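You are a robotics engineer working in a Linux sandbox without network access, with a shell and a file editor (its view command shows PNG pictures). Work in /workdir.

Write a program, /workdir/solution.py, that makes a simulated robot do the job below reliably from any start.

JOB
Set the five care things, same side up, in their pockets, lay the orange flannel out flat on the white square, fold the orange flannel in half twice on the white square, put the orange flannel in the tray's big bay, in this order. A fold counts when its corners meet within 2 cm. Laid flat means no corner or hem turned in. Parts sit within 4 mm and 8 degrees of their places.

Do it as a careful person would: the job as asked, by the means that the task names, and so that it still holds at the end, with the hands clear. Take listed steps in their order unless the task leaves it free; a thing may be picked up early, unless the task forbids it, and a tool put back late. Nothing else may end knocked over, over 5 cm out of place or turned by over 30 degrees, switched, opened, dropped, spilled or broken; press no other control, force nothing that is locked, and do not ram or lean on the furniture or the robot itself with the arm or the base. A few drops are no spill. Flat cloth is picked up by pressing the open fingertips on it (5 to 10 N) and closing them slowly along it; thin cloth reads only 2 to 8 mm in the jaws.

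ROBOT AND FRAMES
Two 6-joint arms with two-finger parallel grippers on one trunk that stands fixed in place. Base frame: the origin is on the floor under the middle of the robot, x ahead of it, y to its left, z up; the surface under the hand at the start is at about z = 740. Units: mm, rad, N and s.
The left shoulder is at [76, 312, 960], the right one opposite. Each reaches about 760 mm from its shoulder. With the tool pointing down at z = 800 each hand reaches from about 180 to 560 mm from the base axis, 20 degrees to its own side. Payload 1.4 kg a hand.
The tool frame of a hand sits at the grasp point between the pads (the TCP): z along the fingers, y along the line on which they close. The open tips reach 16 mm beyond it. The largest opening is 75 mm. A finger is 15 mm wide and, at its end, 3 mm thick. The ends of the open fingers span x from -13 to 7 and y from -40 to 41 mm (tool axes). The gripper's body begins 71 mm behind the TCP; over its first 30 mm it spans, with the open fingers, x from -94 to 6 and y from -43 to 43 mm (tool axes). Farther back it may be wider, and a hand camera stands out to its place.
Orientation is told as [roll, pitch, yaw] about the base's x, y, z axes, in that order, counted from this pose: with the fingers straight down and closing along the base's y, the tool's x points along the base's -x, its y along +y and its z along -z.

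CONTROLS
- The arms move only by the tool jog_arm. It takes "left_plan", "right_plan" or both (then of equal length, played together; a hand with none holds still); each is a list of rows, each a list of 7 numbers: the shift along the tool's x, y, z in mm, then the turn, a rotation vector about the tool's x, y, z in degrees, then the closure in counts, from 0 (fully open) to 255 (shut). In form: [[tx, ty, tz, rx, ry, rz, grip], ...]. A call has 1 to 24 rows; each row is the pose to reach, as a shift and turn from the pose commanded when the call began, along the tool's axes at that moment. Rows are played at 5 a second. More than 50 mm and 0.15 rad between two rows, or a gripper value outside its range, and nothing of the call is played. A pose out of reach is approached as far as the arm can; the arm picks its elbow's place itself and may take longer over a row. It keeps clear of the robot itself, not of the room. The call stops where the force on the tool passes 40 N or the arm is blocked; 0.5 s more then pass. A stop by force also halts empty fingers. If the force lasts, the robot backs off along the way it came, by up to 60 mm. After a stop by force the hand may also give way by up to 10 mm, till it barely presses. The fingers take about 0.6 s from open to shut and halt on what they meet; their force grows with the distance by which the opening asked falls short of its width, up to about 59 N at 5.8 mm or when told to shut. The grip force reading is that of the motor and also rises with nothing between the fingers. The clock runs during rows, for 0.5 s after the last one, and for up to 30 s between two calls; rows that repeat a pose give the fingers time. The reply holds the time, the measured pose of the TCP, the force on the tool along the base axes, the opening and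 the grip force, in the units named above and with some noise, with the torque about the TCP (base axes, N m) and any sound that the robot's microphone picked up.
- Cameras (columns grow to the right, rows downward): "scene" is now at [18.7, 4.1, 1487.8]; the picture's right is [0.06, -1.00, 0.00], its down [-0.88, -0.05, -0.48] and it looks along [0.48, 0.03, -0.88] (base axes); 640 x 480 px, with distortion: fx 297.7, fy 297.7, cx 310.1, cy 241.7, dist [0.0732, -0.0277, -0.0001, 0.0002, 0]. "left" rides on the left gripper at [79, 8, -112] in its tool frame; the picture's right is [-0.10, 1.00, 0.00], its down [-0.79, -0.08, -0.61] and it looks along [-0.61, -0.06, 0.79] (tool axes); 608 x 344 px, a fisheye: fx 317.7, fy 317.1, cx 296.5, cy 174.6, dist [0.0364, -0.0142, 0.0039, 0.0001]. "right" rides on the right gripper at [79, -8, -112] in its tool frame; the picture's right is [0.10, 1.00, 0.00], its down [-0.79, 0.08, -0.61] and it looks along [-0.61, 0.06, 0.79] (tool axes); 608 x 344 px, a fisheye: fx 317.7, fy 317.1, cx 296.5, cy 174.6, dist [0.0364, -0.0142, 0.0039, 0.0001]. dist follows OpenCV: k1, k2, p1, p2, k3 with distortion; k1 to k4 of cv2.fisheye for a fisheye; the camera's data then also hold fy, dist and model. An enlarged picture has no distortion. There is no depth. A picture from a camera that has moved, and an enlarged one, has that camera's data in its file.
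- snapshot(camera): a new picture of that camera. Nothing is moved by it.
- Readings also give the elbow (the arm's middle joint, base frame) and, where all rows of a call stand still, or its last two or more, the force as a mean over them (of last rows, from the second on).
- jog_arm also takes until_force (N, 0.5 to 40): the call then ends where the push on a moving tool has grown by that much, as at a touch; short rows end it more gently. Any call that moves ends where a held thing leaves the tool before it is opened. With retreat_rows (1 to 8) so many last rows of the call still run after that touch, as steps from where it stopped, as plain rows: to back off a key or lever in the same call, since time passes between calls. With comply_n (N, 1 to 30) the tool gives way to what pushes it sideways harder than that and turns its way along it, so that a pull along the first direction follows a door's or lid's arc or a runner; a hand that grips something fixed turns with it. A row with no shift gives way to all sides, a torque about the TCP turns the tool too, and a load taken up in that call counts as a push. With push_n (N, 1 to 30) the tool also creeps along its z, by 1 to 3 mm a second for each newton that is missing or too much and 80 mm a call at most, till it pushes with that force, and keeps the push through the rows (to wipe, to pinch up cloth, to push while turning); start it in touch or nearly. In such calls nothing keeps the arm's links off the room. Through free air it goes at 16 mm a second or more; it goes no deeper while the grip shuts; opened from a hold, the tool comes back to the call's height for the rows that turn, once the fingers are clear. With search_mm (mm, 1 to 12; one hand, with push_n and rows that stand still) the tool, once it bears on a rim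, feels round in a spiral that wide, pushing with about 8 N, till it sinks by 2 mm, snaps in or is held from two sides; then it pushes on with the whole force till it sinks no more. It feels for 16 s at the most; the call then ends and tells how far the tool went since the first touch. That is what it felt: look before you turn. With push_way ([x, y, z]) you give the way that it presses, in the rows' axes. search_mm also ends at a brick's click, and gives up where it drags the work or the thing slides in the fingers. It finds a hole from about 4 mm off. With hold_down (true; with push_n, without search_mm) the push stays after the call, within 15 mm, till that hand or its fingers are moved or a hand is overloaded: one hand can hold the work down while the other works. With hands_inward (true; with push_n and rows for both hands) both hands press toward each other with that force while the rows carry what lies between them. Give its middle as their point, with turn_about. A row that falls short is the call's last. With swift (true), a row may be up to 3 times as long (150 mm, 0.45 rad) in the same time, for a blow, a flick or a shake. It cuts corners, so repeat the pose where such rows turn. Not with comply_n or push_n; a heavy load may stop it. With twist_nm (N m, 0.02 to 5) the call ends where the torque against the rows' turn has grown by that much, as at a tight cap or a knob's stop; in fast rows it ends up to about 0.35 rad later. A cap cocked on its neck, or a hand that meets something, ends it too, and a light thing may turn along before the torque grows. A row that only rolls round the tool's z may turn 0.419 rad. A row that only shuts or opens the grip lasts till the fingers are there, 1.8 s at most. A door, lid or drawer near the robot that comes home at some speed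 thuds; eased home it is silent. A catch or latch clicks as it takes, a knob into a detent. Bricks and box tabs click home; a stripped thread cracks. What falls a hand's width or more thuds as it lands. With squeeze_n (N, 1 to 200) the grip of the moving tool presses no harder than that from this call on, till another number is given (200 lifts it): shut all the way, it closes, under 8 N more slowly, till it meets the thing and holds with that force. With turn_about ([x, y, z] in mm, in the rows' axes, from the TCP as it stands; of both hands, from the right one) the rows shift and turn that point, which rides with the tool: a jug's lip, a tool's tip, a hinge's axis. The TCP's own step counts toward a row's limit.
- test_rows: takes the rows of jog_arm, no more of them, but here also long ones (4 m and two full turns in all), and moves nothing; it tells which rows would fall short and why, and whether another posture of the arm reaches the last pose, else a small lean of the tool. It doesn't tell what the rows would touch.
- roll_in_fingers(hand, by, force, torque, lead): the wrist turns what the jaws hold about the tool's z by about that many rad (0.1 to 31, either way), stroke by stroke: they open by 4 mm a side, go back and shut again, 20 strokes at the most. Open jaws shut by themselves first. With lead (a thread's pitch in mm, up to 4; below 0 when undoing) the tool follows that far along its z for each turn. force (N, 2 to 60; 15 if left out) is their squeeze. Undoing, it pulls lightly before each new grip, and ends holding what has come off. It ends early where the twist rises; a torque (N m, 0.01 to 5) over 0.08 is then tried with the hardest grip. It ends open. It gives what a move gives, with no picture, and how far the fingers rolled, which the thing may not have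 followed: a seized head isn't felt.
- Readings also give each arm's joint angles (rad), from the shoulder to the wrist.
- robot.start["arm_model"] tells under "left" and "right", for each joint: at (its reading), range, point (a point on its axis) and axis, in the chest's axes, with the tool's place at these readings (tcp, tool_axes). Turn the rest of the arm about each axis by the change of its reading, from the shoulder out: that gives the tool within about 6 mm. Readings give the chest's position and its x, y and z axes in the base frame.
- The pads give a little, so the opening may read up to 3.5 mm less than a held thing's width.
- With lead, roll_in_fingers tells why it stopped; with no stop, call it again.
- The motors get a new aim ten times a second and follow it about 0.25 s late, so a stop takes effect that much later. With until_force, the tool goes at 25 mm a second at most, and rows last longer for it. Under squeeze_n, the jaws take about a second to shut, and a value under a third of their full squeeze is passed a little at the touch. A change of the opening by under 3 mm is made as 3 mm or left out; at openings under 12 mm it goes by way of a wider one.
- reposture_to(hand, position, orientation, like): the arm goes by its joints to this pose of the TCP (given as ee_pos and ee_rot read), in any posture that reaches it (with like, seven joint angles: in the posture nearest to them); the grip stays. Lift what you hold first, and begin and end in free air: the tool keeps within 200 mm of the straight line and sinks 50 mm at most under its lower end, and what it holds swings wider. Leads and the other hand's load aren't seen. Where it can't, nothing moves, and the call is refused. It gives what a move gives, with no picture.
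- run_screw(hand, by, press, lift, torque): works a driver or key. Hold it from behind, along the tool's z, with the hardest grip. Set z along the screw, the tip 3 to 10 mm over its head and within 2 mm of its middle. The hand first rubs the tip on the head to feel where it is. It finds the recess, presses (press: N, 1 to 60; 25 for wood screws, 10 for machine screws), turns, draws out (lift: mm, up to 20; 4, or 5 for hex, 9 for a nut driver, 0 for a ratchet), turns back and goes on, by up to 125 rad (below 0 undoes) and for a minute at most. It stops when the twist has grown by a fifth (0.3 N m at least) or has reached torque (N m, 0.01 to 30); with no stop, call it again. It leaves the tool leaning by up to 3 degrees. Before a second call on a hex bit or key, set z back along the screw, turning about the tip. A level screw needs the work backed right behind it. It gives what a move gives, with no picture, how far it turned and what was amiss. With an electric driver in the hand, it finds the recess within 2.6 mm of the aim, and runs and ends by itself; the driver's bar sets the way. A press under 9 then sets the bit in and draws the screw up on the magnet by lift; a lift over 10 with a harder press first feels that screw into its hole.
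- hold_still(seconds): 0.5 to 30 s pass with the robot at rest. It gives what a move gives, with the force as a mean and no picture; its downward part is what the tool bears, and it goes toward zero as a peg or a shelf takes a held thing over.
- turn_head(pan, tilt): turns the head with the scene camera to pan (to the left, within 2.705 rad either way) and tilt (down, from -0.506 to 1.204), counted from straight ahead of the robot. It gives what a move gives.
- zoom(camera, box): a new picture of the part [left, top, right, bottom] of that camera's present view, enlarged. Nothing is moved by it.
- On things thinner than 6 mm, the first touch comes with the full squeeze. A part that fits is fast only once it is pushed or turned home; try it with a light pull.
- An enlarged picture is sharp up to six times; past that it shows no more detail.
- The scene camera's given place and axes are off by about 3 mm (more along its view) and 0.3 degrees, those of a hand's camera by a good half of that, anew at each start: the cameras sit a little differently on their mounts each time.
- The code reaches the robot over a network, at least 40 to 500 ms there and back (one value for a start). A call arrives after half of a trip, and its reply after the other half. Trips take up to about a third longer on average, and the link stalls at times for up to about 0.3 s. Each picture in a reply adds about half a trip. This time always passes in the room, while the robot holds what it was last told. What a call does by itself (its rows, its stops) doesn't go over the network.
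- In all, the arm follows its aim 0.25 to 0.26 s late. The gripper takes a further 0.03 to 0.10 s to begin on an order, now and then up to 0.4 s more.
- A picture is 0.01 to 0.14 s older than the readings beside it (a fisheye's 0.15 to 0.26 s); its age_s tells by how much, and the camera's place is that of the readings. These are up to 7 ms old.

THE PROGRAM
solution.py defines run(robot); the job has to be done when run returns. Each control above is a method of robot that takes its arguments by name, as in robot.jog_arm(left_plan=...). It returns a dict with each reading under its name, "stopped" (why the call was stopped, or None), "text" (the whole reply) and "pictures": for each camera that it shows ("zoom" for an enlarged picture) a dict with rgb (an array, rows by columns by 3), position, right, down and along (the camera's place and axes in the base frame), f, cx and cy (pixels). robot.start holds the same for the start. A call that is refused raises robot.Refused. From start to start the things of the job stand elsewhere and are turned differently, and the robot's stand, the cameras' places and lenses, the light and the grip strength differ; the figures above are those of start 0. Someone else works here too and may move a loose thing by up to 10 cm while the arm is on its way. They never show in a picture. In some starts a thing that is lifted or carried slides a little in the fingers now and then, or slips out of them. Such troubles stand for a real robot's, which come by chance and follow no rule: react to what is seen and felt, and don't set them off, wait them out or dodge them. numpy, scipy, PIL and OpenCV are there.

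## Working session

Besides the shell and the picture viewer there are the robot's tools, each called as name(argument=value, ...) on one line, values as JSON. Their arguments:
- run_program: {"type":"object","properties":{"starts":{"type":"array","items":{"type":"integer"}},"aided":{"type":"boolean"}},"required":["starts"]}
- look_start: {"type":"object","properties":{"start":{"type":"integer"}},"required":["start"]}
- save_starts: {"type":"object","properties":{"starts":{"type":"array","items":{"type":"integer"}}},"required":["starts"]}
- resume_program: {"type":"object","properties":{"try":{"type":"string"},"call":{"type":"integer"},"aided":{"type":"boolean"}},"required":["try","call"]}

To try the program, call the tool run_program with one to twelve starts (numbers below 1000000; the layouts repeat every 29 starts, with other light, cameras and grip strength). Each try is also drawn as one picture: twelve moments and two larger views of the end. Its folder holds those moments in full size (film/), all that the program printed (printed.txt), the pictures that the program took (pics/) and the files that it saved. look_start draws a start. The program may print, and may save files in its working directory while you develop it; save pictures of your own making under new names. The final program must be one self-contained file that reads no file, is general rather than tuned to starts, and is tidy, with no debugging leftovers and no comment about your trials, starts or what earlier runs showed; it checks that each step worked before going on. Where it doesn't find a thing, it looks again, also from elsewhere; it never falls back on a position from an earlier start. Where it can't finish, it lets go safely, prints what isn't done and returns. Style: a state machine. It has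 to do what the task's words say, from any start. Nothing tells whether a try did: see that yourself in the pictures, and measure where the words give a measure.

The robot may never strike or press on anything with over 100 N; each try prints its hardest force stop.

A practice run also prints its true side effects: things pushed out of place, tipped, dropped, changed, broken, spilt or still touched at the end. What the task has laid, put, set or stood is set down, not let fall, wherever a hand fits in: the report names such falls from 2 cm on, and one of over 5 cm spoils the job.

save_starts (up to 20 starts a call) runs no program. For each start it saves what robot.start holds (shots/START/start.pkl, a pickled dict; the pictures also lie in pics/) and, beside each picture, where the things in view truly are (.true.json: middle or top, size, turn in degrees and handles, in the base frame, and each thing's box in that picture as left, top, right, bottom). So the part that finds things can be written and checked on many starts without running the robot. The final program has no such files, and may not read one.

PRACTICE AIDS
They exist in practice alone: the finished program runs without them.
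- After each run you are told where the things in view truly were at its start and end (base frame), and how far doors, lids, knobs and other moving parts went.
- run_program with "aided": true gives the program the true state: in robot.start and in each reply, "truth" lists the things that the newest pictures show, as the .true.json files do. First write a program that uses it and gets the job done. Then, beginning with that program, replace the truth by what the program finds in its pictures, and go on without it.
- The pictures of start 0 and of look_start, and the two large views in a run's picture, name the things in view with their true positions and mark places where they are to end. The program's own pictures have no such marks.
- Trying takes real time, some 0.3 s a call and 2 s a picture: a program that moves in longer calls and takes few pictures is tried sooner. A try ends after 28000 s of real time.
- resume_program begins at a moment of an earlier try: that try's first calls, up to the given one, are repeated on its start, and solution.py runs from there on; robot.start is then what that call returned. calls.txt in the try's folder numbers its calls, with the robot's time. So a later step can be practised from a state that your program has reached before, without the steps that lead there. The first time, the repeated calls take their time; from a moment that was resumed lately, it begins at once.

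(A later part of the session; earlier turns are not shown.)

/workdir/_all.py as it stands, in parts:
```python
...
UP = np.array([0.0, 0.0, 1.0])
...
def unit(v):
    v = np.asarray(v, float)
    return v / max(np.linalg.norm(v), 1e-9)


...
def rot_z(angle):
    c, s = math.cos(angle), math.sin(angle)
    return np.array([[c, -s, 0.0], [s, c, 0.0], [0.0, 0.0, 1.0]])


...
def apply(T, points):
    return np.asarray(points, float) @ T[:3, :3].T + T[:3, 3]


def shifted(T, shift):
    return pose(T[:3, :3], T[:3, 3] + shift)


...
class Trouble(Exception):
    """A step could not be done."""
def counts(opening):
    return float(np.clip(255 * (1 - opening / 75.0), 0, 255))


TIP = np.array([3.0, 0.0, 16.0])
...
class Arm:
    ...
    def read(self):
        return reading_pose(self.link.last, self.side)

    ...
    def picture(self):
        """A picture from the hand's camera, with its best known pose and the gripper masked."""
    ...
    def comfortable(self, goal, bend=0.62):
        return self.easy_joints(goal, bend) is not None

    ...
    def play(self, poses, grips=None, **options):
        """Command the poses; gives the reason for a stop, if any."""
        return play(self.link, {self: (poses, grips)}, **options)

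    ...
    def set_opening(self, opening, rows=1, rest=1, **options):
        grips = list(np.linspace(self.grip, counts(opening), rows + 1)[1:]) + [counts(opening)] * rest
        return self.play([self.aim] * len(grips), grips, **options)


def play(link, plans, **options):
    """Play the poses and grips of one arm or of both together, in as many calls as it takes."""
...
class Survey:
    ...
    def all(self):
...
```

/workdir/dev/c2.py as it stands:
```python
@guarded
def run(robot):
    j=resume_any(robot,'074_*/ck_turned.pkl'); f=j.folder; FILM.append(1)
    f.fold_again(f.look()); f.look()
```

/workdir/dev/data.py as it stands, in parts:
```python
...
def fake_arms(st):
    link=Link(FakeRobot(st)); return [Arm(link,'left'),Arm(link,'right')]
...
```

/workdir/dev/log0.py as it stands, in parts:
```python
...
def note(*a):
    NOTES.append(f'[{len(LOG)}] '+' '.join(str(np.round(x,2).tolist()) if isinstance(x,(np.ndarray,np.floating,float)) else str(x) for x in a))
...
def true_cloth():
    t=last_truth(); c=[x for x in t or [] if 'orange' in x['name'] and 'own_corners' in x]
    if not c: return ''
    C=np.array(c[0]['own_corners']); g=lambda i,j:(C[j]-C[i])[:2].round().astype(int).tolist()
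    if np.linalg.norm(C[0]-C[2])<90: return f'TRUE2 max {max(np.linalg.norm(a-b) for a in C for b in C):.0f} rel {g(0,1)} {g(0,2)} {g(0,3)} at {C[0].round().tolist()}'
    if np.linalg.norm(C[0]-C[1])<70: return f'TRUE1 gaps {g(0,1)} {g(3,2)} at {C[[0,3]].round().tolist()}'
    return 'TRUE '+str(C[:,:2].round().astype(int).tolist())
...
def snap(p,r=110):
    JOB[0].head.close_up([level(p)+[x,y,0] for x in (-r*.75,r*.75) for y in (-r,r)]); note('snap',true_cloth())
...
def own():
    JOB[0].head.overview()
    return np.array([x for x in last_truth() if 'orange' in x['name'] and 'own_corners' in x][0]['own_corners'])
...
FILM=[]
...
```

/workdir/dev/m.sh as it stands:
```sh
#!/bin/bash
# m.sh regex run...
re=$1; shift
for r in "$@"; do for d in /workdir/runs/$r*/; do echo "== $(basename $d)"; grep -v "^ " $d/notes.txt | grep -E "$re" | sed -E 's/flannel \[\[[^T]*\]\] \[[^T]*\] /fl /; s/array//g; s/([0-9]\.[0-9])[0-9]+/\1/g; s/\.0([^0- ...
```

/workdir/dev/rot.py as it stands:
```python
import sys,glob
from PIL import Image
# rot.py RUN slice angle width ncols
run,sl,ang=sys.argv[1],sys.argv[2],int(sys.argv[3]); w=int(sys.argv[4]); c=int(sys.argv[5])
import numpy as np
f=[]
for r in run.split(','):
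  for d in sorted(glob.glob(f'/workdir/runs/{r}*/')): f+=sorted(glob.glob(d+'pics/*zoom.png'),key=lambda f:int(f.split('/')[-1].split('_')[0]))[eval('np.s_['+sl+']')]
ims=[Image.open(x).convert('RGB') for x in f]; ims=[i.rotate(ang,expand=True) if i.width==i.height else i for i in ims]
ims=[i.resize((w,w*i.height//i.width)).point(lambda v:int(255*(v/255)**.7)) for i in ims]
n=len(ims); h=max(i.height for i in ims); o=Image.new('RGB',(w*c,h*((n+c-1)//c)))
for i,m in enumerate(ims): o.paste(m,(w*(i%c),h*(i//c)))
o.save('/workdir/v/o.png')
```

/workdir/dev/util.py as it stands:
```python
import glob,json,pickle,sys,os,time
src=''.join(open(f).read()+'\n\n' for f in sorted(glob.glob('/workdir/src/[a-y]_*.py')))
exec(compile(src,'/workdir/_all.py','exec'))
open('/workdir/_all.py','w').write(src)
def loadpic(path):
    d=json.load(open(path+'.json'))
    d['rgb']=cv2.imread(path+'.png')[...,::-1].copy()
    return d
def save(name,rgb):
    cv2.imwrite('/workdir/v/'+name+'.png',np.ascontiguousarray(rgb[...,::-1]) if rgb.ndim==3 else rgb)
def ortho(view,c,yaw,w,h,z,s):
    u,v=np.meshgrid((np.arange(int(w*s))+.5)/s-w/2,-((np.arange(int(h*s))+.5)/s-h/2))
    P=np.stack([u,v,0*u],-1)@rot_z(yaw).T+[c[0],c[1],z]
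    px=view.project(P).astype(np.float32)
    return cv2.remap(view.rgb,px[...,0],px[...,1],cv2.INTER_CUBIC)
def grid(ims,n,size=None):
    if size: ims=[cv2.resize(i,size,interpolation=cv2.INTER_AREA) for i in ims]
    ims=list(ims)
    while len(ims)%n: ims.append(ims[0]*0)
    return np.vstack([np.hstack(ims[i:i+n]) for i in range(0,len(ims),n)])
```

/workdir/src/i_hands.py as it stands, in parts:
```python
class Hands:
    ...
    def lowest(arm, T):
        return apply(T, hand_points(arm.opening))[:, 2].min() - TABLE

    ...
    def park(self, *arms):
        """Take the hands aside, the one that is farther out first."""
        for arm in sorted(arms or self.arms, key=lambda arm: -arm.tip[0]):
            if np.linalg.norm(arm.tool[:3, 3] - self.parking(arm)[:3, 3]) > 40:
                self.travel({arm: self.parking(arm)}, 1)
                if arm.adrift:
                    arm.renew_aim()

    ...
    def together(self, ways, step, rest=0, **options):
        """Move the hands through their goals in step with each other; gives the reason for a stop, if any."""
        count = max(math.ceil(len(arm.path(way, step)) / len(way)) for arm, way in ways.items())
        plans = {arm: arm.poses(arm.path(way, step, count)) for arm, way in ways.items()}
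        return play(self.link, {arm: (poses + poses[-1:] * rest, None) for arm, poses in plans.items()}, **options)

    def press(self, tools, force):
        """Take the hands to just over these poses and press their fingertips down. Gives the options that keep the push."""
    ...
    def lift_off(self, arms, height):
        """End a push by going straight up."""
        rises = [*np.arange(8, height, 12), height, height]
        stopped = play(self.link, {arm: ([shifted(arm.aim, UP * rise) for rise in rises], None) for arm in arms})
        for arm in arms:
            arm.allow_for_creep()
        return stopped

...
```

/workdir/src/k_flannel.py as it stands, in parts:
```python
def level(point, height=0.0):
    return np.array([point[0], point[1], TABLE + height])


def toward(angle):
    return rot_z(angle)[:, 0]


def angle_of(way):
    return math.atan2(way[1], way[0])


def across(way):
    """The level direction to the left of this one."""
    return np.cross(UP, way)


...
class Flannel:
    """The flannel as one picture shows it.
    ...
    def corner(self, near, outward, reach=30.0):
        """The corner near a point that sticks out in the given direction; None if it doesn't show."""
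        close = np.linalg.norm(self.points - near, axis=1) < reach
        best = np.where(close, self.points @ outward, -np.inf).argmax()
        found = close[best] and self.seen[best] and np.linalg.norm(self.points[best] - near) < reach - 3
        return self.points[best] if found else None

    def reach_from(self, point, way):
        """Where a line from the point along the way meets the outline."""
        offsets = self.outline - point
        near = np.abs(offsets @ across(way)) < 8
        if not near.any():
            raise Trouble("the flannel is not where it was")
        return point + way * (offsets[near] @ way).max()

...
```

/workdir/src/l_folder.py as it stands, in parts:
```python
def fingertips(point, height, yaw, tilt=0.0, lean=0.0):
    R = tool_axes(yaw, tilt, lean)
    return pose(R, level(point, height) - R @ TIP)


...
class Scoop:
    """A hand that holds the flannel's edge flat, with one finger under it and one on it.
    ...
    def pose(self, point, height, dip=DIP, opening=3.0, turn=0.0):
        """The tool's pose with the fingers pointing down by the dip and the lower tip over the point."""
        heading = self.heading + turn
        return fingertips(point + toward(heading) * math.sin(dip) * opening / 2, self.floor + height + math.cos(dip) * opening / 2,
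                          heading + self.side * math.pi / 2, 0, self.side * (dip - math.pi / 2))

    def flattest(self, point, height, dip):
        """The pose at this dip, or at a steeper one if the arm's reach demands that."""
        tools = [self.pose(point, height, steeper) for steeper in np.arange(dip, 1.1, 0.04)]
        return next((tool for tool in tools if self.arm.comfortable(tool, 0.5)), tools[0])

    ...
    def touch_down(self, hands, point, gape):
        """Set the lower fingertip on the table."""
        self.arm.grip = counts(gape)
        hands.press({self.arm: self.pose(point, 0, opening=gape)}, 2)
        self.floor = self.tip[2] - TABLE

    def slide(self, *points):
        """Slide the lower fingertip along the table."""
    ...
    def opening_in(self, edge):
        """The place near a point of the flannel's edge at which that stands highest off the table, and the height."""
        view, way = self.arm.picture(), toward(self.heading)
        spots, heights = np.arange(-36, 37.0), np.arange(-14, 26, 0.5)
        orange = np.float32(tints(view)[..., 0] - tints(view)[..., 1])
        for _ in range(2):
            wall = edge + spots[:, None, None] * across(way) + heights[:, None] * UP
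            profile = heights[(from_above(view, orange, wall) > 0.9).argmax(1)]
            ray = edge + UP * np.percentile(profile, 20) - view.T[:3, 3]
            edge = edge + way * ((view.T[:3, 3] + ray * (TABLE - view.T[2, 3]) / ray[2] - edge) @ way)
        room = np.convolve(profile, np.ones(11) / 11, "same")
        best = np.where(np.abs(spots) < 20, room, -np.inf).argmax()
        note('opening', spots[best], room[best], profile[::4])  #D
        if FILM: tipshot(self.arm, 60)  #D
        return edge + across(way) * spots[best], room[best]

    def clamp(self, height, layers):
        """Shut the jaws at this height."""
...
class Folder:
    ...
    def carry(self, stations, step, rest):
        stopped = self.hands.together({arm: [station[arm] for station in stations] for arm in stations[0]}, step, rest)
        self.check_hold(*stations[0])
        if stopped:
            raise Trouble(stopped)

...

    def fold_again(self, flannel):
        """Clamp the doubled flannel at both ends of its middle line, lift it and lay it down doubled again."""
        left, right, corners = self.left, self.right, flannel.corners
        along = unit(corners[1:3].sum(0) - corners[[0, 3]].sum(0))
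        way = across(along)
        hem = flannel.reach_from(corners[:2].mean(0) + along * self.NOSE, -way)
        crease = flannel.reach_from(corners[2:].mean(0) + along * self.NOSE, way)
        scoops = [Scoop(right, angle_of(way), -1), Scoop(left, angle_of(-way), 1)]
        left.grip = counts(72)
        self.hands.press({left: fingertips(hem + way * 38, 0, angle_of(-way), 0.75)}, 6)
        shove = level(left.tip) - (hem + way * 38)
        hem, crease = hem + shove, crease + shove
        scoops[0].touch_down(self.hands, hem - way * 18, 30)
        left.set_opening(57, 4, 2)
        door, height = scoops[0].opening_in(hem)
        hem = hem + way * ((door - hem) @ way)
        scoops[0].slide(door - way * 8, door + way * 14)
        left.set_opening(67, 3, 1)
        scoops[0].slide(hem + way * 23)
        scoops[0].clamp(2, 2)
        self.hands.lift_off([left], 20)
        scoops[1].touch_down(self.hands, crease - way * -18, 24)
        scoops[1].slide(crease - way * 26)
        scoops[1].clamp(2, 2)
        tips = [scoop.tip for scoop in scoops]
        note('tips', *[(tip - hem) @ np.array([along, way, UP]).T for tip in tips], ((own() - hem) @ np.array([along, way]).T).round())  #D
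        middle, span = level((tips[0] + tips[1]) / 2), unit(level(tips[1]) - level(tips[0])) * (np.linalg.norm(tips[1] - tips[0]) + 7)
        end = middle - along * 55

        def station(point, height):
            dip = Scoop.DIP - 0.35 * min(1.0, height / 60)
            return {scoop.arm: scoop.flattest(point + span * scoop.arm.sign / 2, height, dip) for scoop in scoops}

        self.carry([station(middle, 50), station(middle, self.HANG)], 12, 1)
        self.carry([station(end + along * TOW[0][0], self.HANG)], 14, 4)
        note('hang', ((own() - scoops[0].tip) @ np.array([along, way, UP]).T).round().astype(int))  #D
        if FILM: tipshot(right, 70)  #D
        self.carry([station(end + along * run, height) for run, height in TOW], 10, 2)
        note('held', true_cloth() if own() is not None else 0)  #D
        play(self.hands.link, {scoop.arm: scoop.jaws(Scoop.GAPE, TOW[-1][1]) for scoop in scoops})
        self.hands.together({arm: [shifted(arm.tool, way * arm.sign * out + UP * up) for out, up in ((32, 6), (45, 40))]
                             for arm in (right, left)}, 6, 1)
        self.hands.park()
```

View /workdir/v/o.png

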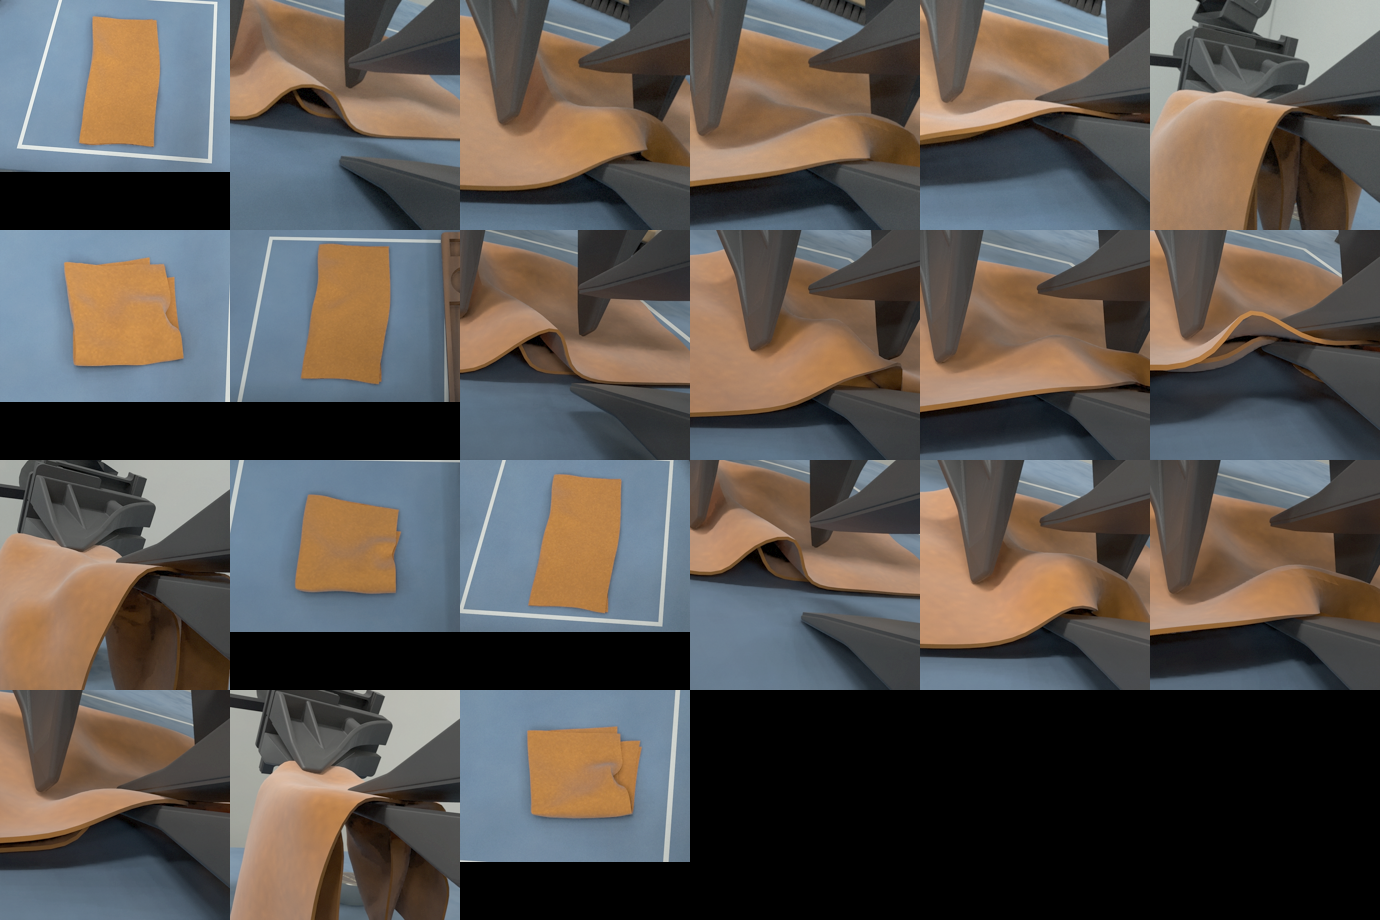

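```bash
cd /workdir && cp src/l_folder.py dev/tent_folder.py && sed -n 1,40p dev/data.py && cat > dev/t11.py <<'EOF'
exec(open('/workdir/dev/data.py').read())
arms=fake_arms(15) if True else None
L,R=arms if not hasattr(arms,'arms') else arms.arms
print(np.degrees(R.kin.range).round())
def rolled(S,p,h,dip,roll):
    T=S.pose(p,h,dip); tip=apply(T,TIP); Rm=T[:3,:3]@rot_z(roll); return pose(Rm,tip-Rm@TIP)
for cy in (100,150,200):
 for th in (0,20,40):
  al=toward(math.radians(th)); way=across(al); c=level([380,cy])
  for sense in (1,-1):
    out=[]
    for arm,h,sd in ((R,angle_of(way),-1),(L,angle_of(-way),1)):
      best=None
      for side in (sd,-sd):
        S=Scoop(arm,h,side); p=c+way*arm.sign*42
        sg=np.sign(np.cross(UP,al*sense)@toward(h))
        for tot in range(180,60,-10):
          dips=[]
          for s in np.linspace(0,1,7):
            d=next((d for d in np.arange(.5 if s in(0,1) else .2,1.0,.05) if arm.comfortable(rolled(S,p-al*sense*96*math.cos(math.pi*s),96*math.sin(math.pi*s),d,sg*math.radians(tot)*s),.5)),None)
            dips.append(d)
          if None not in dips: break
        else: continue
        if best is None or tot>best[0]: best=(tot,side,np.round(dips,2).tolist())
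      out.append(best)
    print(cy,th,sense,*out)
EOF
python3 dev/t11.py 2>&1 | tail -22
```

```text
exec(open('/workdir/dev/util.py').read())
def shot(n):
    st=pickle.load(open(f'/workdir/shots/{n}/start.pkl','rb'))
    t=json.load(open(glob.glob(f'/workdir/shots/{n}/pics/*scene.true.json')[0]))['things']
    return st,t
def tr(t,key): return [x for x in t if key in x['name'] and 'goal' not in x['name'] and ('bay' not in x['name'] or key=='bay')]
def runlog(run):
    d=glob.glob(f'/workdir/runs/{run}/')[0]
    st,LOG,extra=pickle.load(open(d+'log.pkl','rb'))
    fs=sorted(glob.glob(d+'pics/*.png'),key=lambda f:int(os.path.basename(f).split('_')[0]))
    fs=[f for f in fs if not os.path.basename(f).startswith('000_')]
    out=[];k=0;last=st
    for name,args,rec in LOG:
        if 'left_ee_pos' in rec: last=rec
        for c,p in (rec.get('pictures') or {}).items():
            p=dict(p); p['rgb']=cv2.imread(fs[k])[...,::-1].copy(); k+=1
            out.append(dict(cam=c,args=args,pic=p,truth=rec.get('truth'),last=last,file=fs[k-1]))
    return st,out
KEY={'tin':TIN,'jar':JAR,'brush':BRUSH,'eraser':ERASER}
class FakeRobot:
    def __init__(s,st): s.start=st
def true_table(t):
    x=tr(t,'tray')[0]; tb=Table(flat_pose(*x['centre'][:2],math.radians(x['yaw'])),flat_pose(*tr(t,'square')[0]['top'][:2],0))
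    for k,kind in KEY.items():
        for x in tr(t,k): tb.things.append(Thing(kind,flat_pose(*x['centre'][:2],math.radians(x['yaw']))))
    c=np.array(tr(t,'orange')[0]['own_corners'],np.float32)[:,:2]; (cx,cy),(w,h),a=cv2.minAreaRect(c.copy())
    tb.cloth=(flat_pose(cx,cy,math.radians(a)),(w+6,h+6,18))
    return tb
def fake_arms(st):
    link=Link(FakeRobot(st)); return [Arm(link,'left'),Arm(link,'right')]
class Replay:
    """a link that hands out the pictures of a run"""
    def __init__(s,pics): s.pics=list(pics)
    def call(s,name,**k):
        p=s.pics.pop(0); return {'pictures':{p['cam']:p['pic']}}
def note(*a): print(*[np.round(x,2) if isinstance(x,(float,np.ndarray)) else x for x in a])
def draw(v,edges,im=None,c=(255,0,0)):
    im=v.rgb.copy() if im is None else im
    for p in v.project(edges.points): cv2.circle(im,(int(p[0]*8),int(p[1]*8)),6,c,-1,cv2.LINE_AA,3)
    return im
Traceback (most recent call last):
  File "/workdir/dev/t11.py", line 2, in <module>
    arms=fake_arms(15) if True else None
         ~~~~~~~~~^^^^
  File "<string>", line 30, in fake_arms
  File "/workdir/_all.py", line 528, in __init__
    self.kin = Kinematics(link.last, side)
               ~~~~~~~~~~^^^^^^^^^^^^^^^^^
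  File "/workdir/_all.py", line 124, in __init__
    model = start["arm_model"][side]
            ~~~~~^^^^^^^^^^^^^
TypeError: 'int' object is not subscriptable
```

```bash
cd /workdir && sed -i 's/^arms=fake_arms(15).*/arms=fake_arms(shot(15)[0])/' dev/t11.py && python3 dev/t11.py 2>&1 | tail -26 | sed 's/, /,/g'
```

```text
[[-148.  173.]
 [ -88.  118.]
 [   2.  175.]
 [ -88.   88.]
 [   2.  178.]
 [-118.  118.]]
100 0 1 (180,1,[0.5,0.3,0.2,0.2,0.2,0.2,0.5]) (120,1,[0.5,0.2,0.2,0.2,0.2,0.2,0.5])
100 0 -1 (180,-1,[0.5,0.2,0.2,0.2,0.2,0.3,0.5]) (140,1,[0.5,0.2,0.2,0.2,0.2,0.4,0.95])
100 20 1 (100,-1,[0.5,0.2,0.2,0.2,0.2,0.2,0.5]) (90,1,[0.5,0.3,0.2,0.2,0.2,0.3,0.55])
100 20 -1 None (170,1,[0.5,0.2,0.2,0.2,0.25,0.7,0.85])
100 40 1 None (180,-1,[0.7,0.65,0.55,0.3,0.25,0.25,0.5])
100 40 -1 None (180,1,[0.5,0.25,0.25,0.3,0.55,0.65,0.7])
150 0 1 (180,1,[0.5,0.25,0.2,0.2,0.2,0.2,0.5]) (130,1,[0.5,0.2,0.2,0.2,0.2,0.2,0.5])
150 0 -1 (180,-1,[0.5,0.2,0.2,0.2,0.2,0.25,0.5]) (120,1,[0.5,0.2,0.2,0.2,0.3,0.55,0.85])
150 20 1 None (100,1,[0.5,0.2,0.2,0.2,0.2,0.2,0.5])
150 20 -1 None (160,1,[0.5,0.2,0.2,0.2,0.2,0.7,0.95])
150 40 1 None (180,-1,[0.95,0.8,0.65,0.3,0.2,0.2,0.5])
150 40 -1 None (180,1,[0.5,0.2,0.2,0.3,0.65,0.8,0.95])
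200 0 1 (180,1,[0.5,0.2,0.2,0.2,0.2,0.2,0.5]) (140,1,[0.5,0.2,0.2,0.25,0.25,0.25,0.5])
200 0 -1 (180,-1,[0.5,0.2,0.2,0.2,0.2,0.2,0.5]) (110,1,[0.5,0.35,0.35,0.3,0.4,0.65,0.95])
200 20 1 None (120,1,[0.5,0.2,0.2,0.2,0.2,0.2,0.5])
200 20 -1 None (140,1,[0.5,0.2,0.2,0.2,0.2,0.35,0.85])
200 40 1 None (90,1,[0.6,0.6,0.3,0.2,0.2,0.25,0.5])
200 40 -1 None (140,1,[0.5,0.2,0.2,0.2,0.55,0.8,0.95])
```

```bash
cd /workdir && sed -n 1,60p src/g_plan.py | grep -n -A14 "def hand_points" ; grep -n -A22 "def clearance" src/g_plan.py; python3 - <<'EOF'
p='/workdir/src/l_folder.py'; s=open(p).read()
old=s[s.index("    def fold_again(self, flannel):"):]
new='''    def fold_again(self, flannel):
        """Clamp both near corners of the doubled flannel and turn that end over, like a page, onto the far end."""
        left, right, corners = self.left, self.right, flannel.corners
        along = unit(corners[1:3].sum(0) - corners[[0, 3]].sum(0))
        way = across(along)
        hem = flannel.reach_from(corners[0] + along * 38, -way)
        crease = flannel.reach_from(corners[3] + along * 20, way)
        scoops = [Scoop(right, angle_of(way), 1), Scoop(left, angle_of(-way), 1)]
        left.grip = counts(56)
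        self.hands.press({left: fingertips(hem + way * 35, 0, angle_of(-way), 0.7)}, 6)
        shove = level(left.tip) - (hem + way * 35)
        hem, crease = hem + shove, crease + shove
        scoops[0].touch_down(self.hands, hem - way * 18, 28)
        left.set_opening(43, 4, 2)
        door, height = scoops[0].opening_in(hem)
        scoops[0].slide(door - way * 8, door + way * 20)
        left.set_opening(51, 3, 1)
        scoops[0].clamp(2, 2)
        self.hands.lift_off([left], 20)
        scoops[1].touch_down(self.hands, crease + way * 18, 24)
        scoops[1].slide(crease - way * 24)
        scoops[1].clamp(2, 2)
        starts, ends = [level(scoop.tip) for scoop in scoops], []
        for scoop, start, near, far in zip(scoops, starts, corners[[0, 3]], corners[[1, 2]]):
            seen = Flannel(scoop.arm.picture()).corner(near + shove, way * scoop.arm.sign - along, 35)
            flap = (near + shove if seen is None else seen) - start
            note('flap', seen is not None, flap @ along, flap @ way)  #D
            ends.append(far + along * (flap @ along) - way * (flap @ way))
        note('tips', ((own() - starts[0]) @ np.array([along, way]).T).round())  #D
        if FILM: snap(hem + way * 60 + along * 80, 170)  #D
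        stations = [{} for _ in range(12)]
        for scoop, start, end in zip(scoops, starts, ends):
            radius = np.linalg.norm(end - start) / 2
            for roll in np.radians(np.arange(180, 89, -10)):
                tools = []
                for s in np.arange(1, 13) / 12:
                    reach = radius * (1 - 0.1 * abs(math.sin(2 * math.pi * s))) - 6 * math.sin(math.pi * s)
                    point = (start + end) / 2 - unit(end - start) * reach * math.cos(math.pi * s)
                    height = 3 + 7 * s + reach * math.sin(math.pi * s)
                    options = [scoop.rolled(point, height, dip, -scoop.arm.sign * min(roll, math.pi * s))
                               for dip in np.arange(0.52 - 0.3 * math.sin(math.pi * s), 1.0, 0.04)]
                    tools.append(next((tool for tool in options if scoop.arm.comfortable(tool, 0.5)
                                       and self.hands.lowest(scoop.arm, tool) > min(height - 9, 8) + scoop.floor), None))
                if all(tool is not None for tool in tools):
                    break
            else:
                raise Trouble("the flannel is out of reach")
            note('page', math.degrees(roll), radius, [round(math.asin(-t[2, 2]), 2) for t in tools])  #D
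            for station, tool in zip(stations, tools):
                station[scoop.arm] = tool
        self.carry(stations[:6], 16, 0)
        if FILM: snap(hem + way * 60 + along * 110, 170)  #D
        self.carry(stations[6:], 12, 3)
        note('held', true_cloth() if own() is not None else 0, *[scoop.arm.tip - end for scoop, end in zip(scoops, ends)])  #D
        if FILM: snap(hem + way * 60 + along * 150, 120)  #D
        play(self.hands.link, {arm: ([shifted(arm.aim, UP * rise) for rise in (2, 4, 6, 7, 7, 7)], [counts(gap) for gap in (8, 14, 20, 22, 22, 22)])
                               for arm in (right, left)})
        self.hands.together({arm: [shifted(arm.tool, way * arm.sign * out + UP * up) for out, up in ((30, 3), (45, 40))]
                             for arm in (right, left)}, 6, 1)
        self.hands.park()
'''
s=s.replace(old,new)
s=s.replace('''    def flattest(self''','''    def rolled(self, point, height, dip, roll):
        """The pose of the shut jaws, rolled about the fingers."""
        tool = self.pose(point, height, dip)
        R = tool[:3, :3] @ rot_z(roll)
        return pose(R, apply(tool, TIP) - R @ TIP)

    def flattest(self''')
s=s.replace("np.abs(spots) < 20","np.abs(spots) < 17")
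open(p,'w').write(s)
EOF
python3 - <<'EOF'
exec(open('/workdir/dev/data.py').read())
for sign,h in ((-1,math.pi/2),(1,-math.pi/2)):
    print(sign,np.sign(np.cross(UP,[1,0,0])@toward(h)))
EOF
dev/mk.sh dev/log0.py src/z_main.py dev/c2.py
```

```text
11:def hand_points(opening):
12-    finger = FINGER_SKIN + [0, opening / 2, 0]
13-    return np.vstack([finger, finger * [1, -1, 1], HAND_BODY])
14-
15-
16-class Thing:
17-    """One care thing: its kind, its pose, the pocket that it sits in, if any, and whether it was well seen."""
18-
19-    def __init__(self, kind, T, pocket=None, sure=False):
20-        self.kind, self.T, self.pocket, self.sure = kind, T, pocket, sure
21-
22-    def covers(self, point, margin=0.0):
23-        return plan_distance(apply(inverse(self.T), point), self.kind.size, self.kind.corner) < margin
24-
25-
59:    def clearance(self, points, *skip):
60-        """How far the nearest of the points is from the table and all solids."""
61-        gaps = [np.maximum(beside, points[:, 2] - top).min() for beside, top in self.solids(points, skip)]
62-        return min(points[:, 2].min() - TABLE, *gaps)
63-
64-    def room(self, points, *skip):
65-        """How far the nearest of the points is, sideways, from all solids."""
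66-        return min(beside.min() for beside, _ in self.solids(points, skip))
67-
68-    def lifts(self, points, margin, *skip):
69-        """By how much each set of points has to be raised to clear everything by the margin."""
70-        lifts = [np.where(beside < margin + 4, top - points[..., 2], -np.inf).max(-1)
71-                 for beside, top in self.solids(points, skip)]
72-        return np.max(lifts + [TABLE - points[..., 2].min(-1)], 0) + margin
73-
74-
75-class Grasp:
76-    """A way to hold a thing: the jaws close across one of its two level axes and are tilted about it."""
77-
78-    TILTS = (0.0, 0.12, -0.12, 0.24, -0.24, 0.36, -0.36, 0.46, 0.54, 0.62, 0.7, 0.77, 0.84)
79-    SPARE_TO_TAKE, SPARE_TO_LEAVE, BACK = 21.0, 9.0, 45.0
80-
81-    def __init__(self, kind, across, tilt, height=None, turns=(0.0, math.pi)):
-1 1.0
1 -1.0
```

resume_program(try="074_start15", call=87, aided=true)

```text
start 15: the program ran to its end; ended at 218 s after 5 calls; force stops 0; side effects: flannel is still touched; picture: runs/094_start15/film.png
truly, at the start (base frame, mm): wooden care tray middle [622.0, -261.0, 751.0], turned 1.0 degrees; small wax tin middle [664.0, 293.0, 753.0], turned 147.0 degrees; crepe eraser middle [370.0, -285.0, 754.0], turned 175.0 degrees; small wax tin middle [589.0, -452.0, 753.0], turned -141.0 degrees; cream jar middle [394.0, 445.0, 764.0], turned 52.0 degrees; welt brush middle [529.0, 436.0, 758.0], turned -124.0 degrees; orange flannel middle [541.0, 135.0, 749.0], its own corners [[448.0, 49.0, 741.0], [583.0, -20.0, 743.0], [638.0, 222.0, 741.0], [496.0, 286.0, 741.0]], 57% lying open; white square top [397.0, 130.0, 740.0], turned -90.0 degrees; tray's big bay top [556.0, -262.0, 745.0], turned 1.0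 degrees
truly, at the end (base frame, mm): wooden care tray middle [622.0, -261.0, 751.0], turned 1.0 degrees; small wax tin middle [664.0, 293.0, 753.0], turned 147.0 degrees; crepe eraser middle [370.0, -285.0, 754.0], turned 175.0 degrees; small wax tin middle [589.0, -452.0, 753.0], turned -141.0 degrees; cream jar middle [394.0, 445.0, 764.0], turned 52.0 degrees; welt brush middle [529.0, 436.0, 758.0], turned -124.0 degrees; orange flannel middle [378.0, 132.0, 743.0], its own corners [[253.0, 60.0, 741.0], [253.0, 57.0, 743.0], [507.0, 87.0, 741.0], [509.0, 95.0, 741.0]], 52% lying open; white square top [397.0, 130.0, 740.0], turned -90.0 degrees; tray's big bay top [556.0, -262.0, 745.0], turned 1.0 degrees
EXC
```

```bash
cd /workdir && dev/m.sh 'opening|slid|flap|page|tips|hang|TRUE2|Trouble|Error' 094; python3 dev/rot.py 094 1: -90 330 4
```

```text
== 094_start15
<run_path>.Trouble: the right hand does not reach [293.  41. 772.]
```

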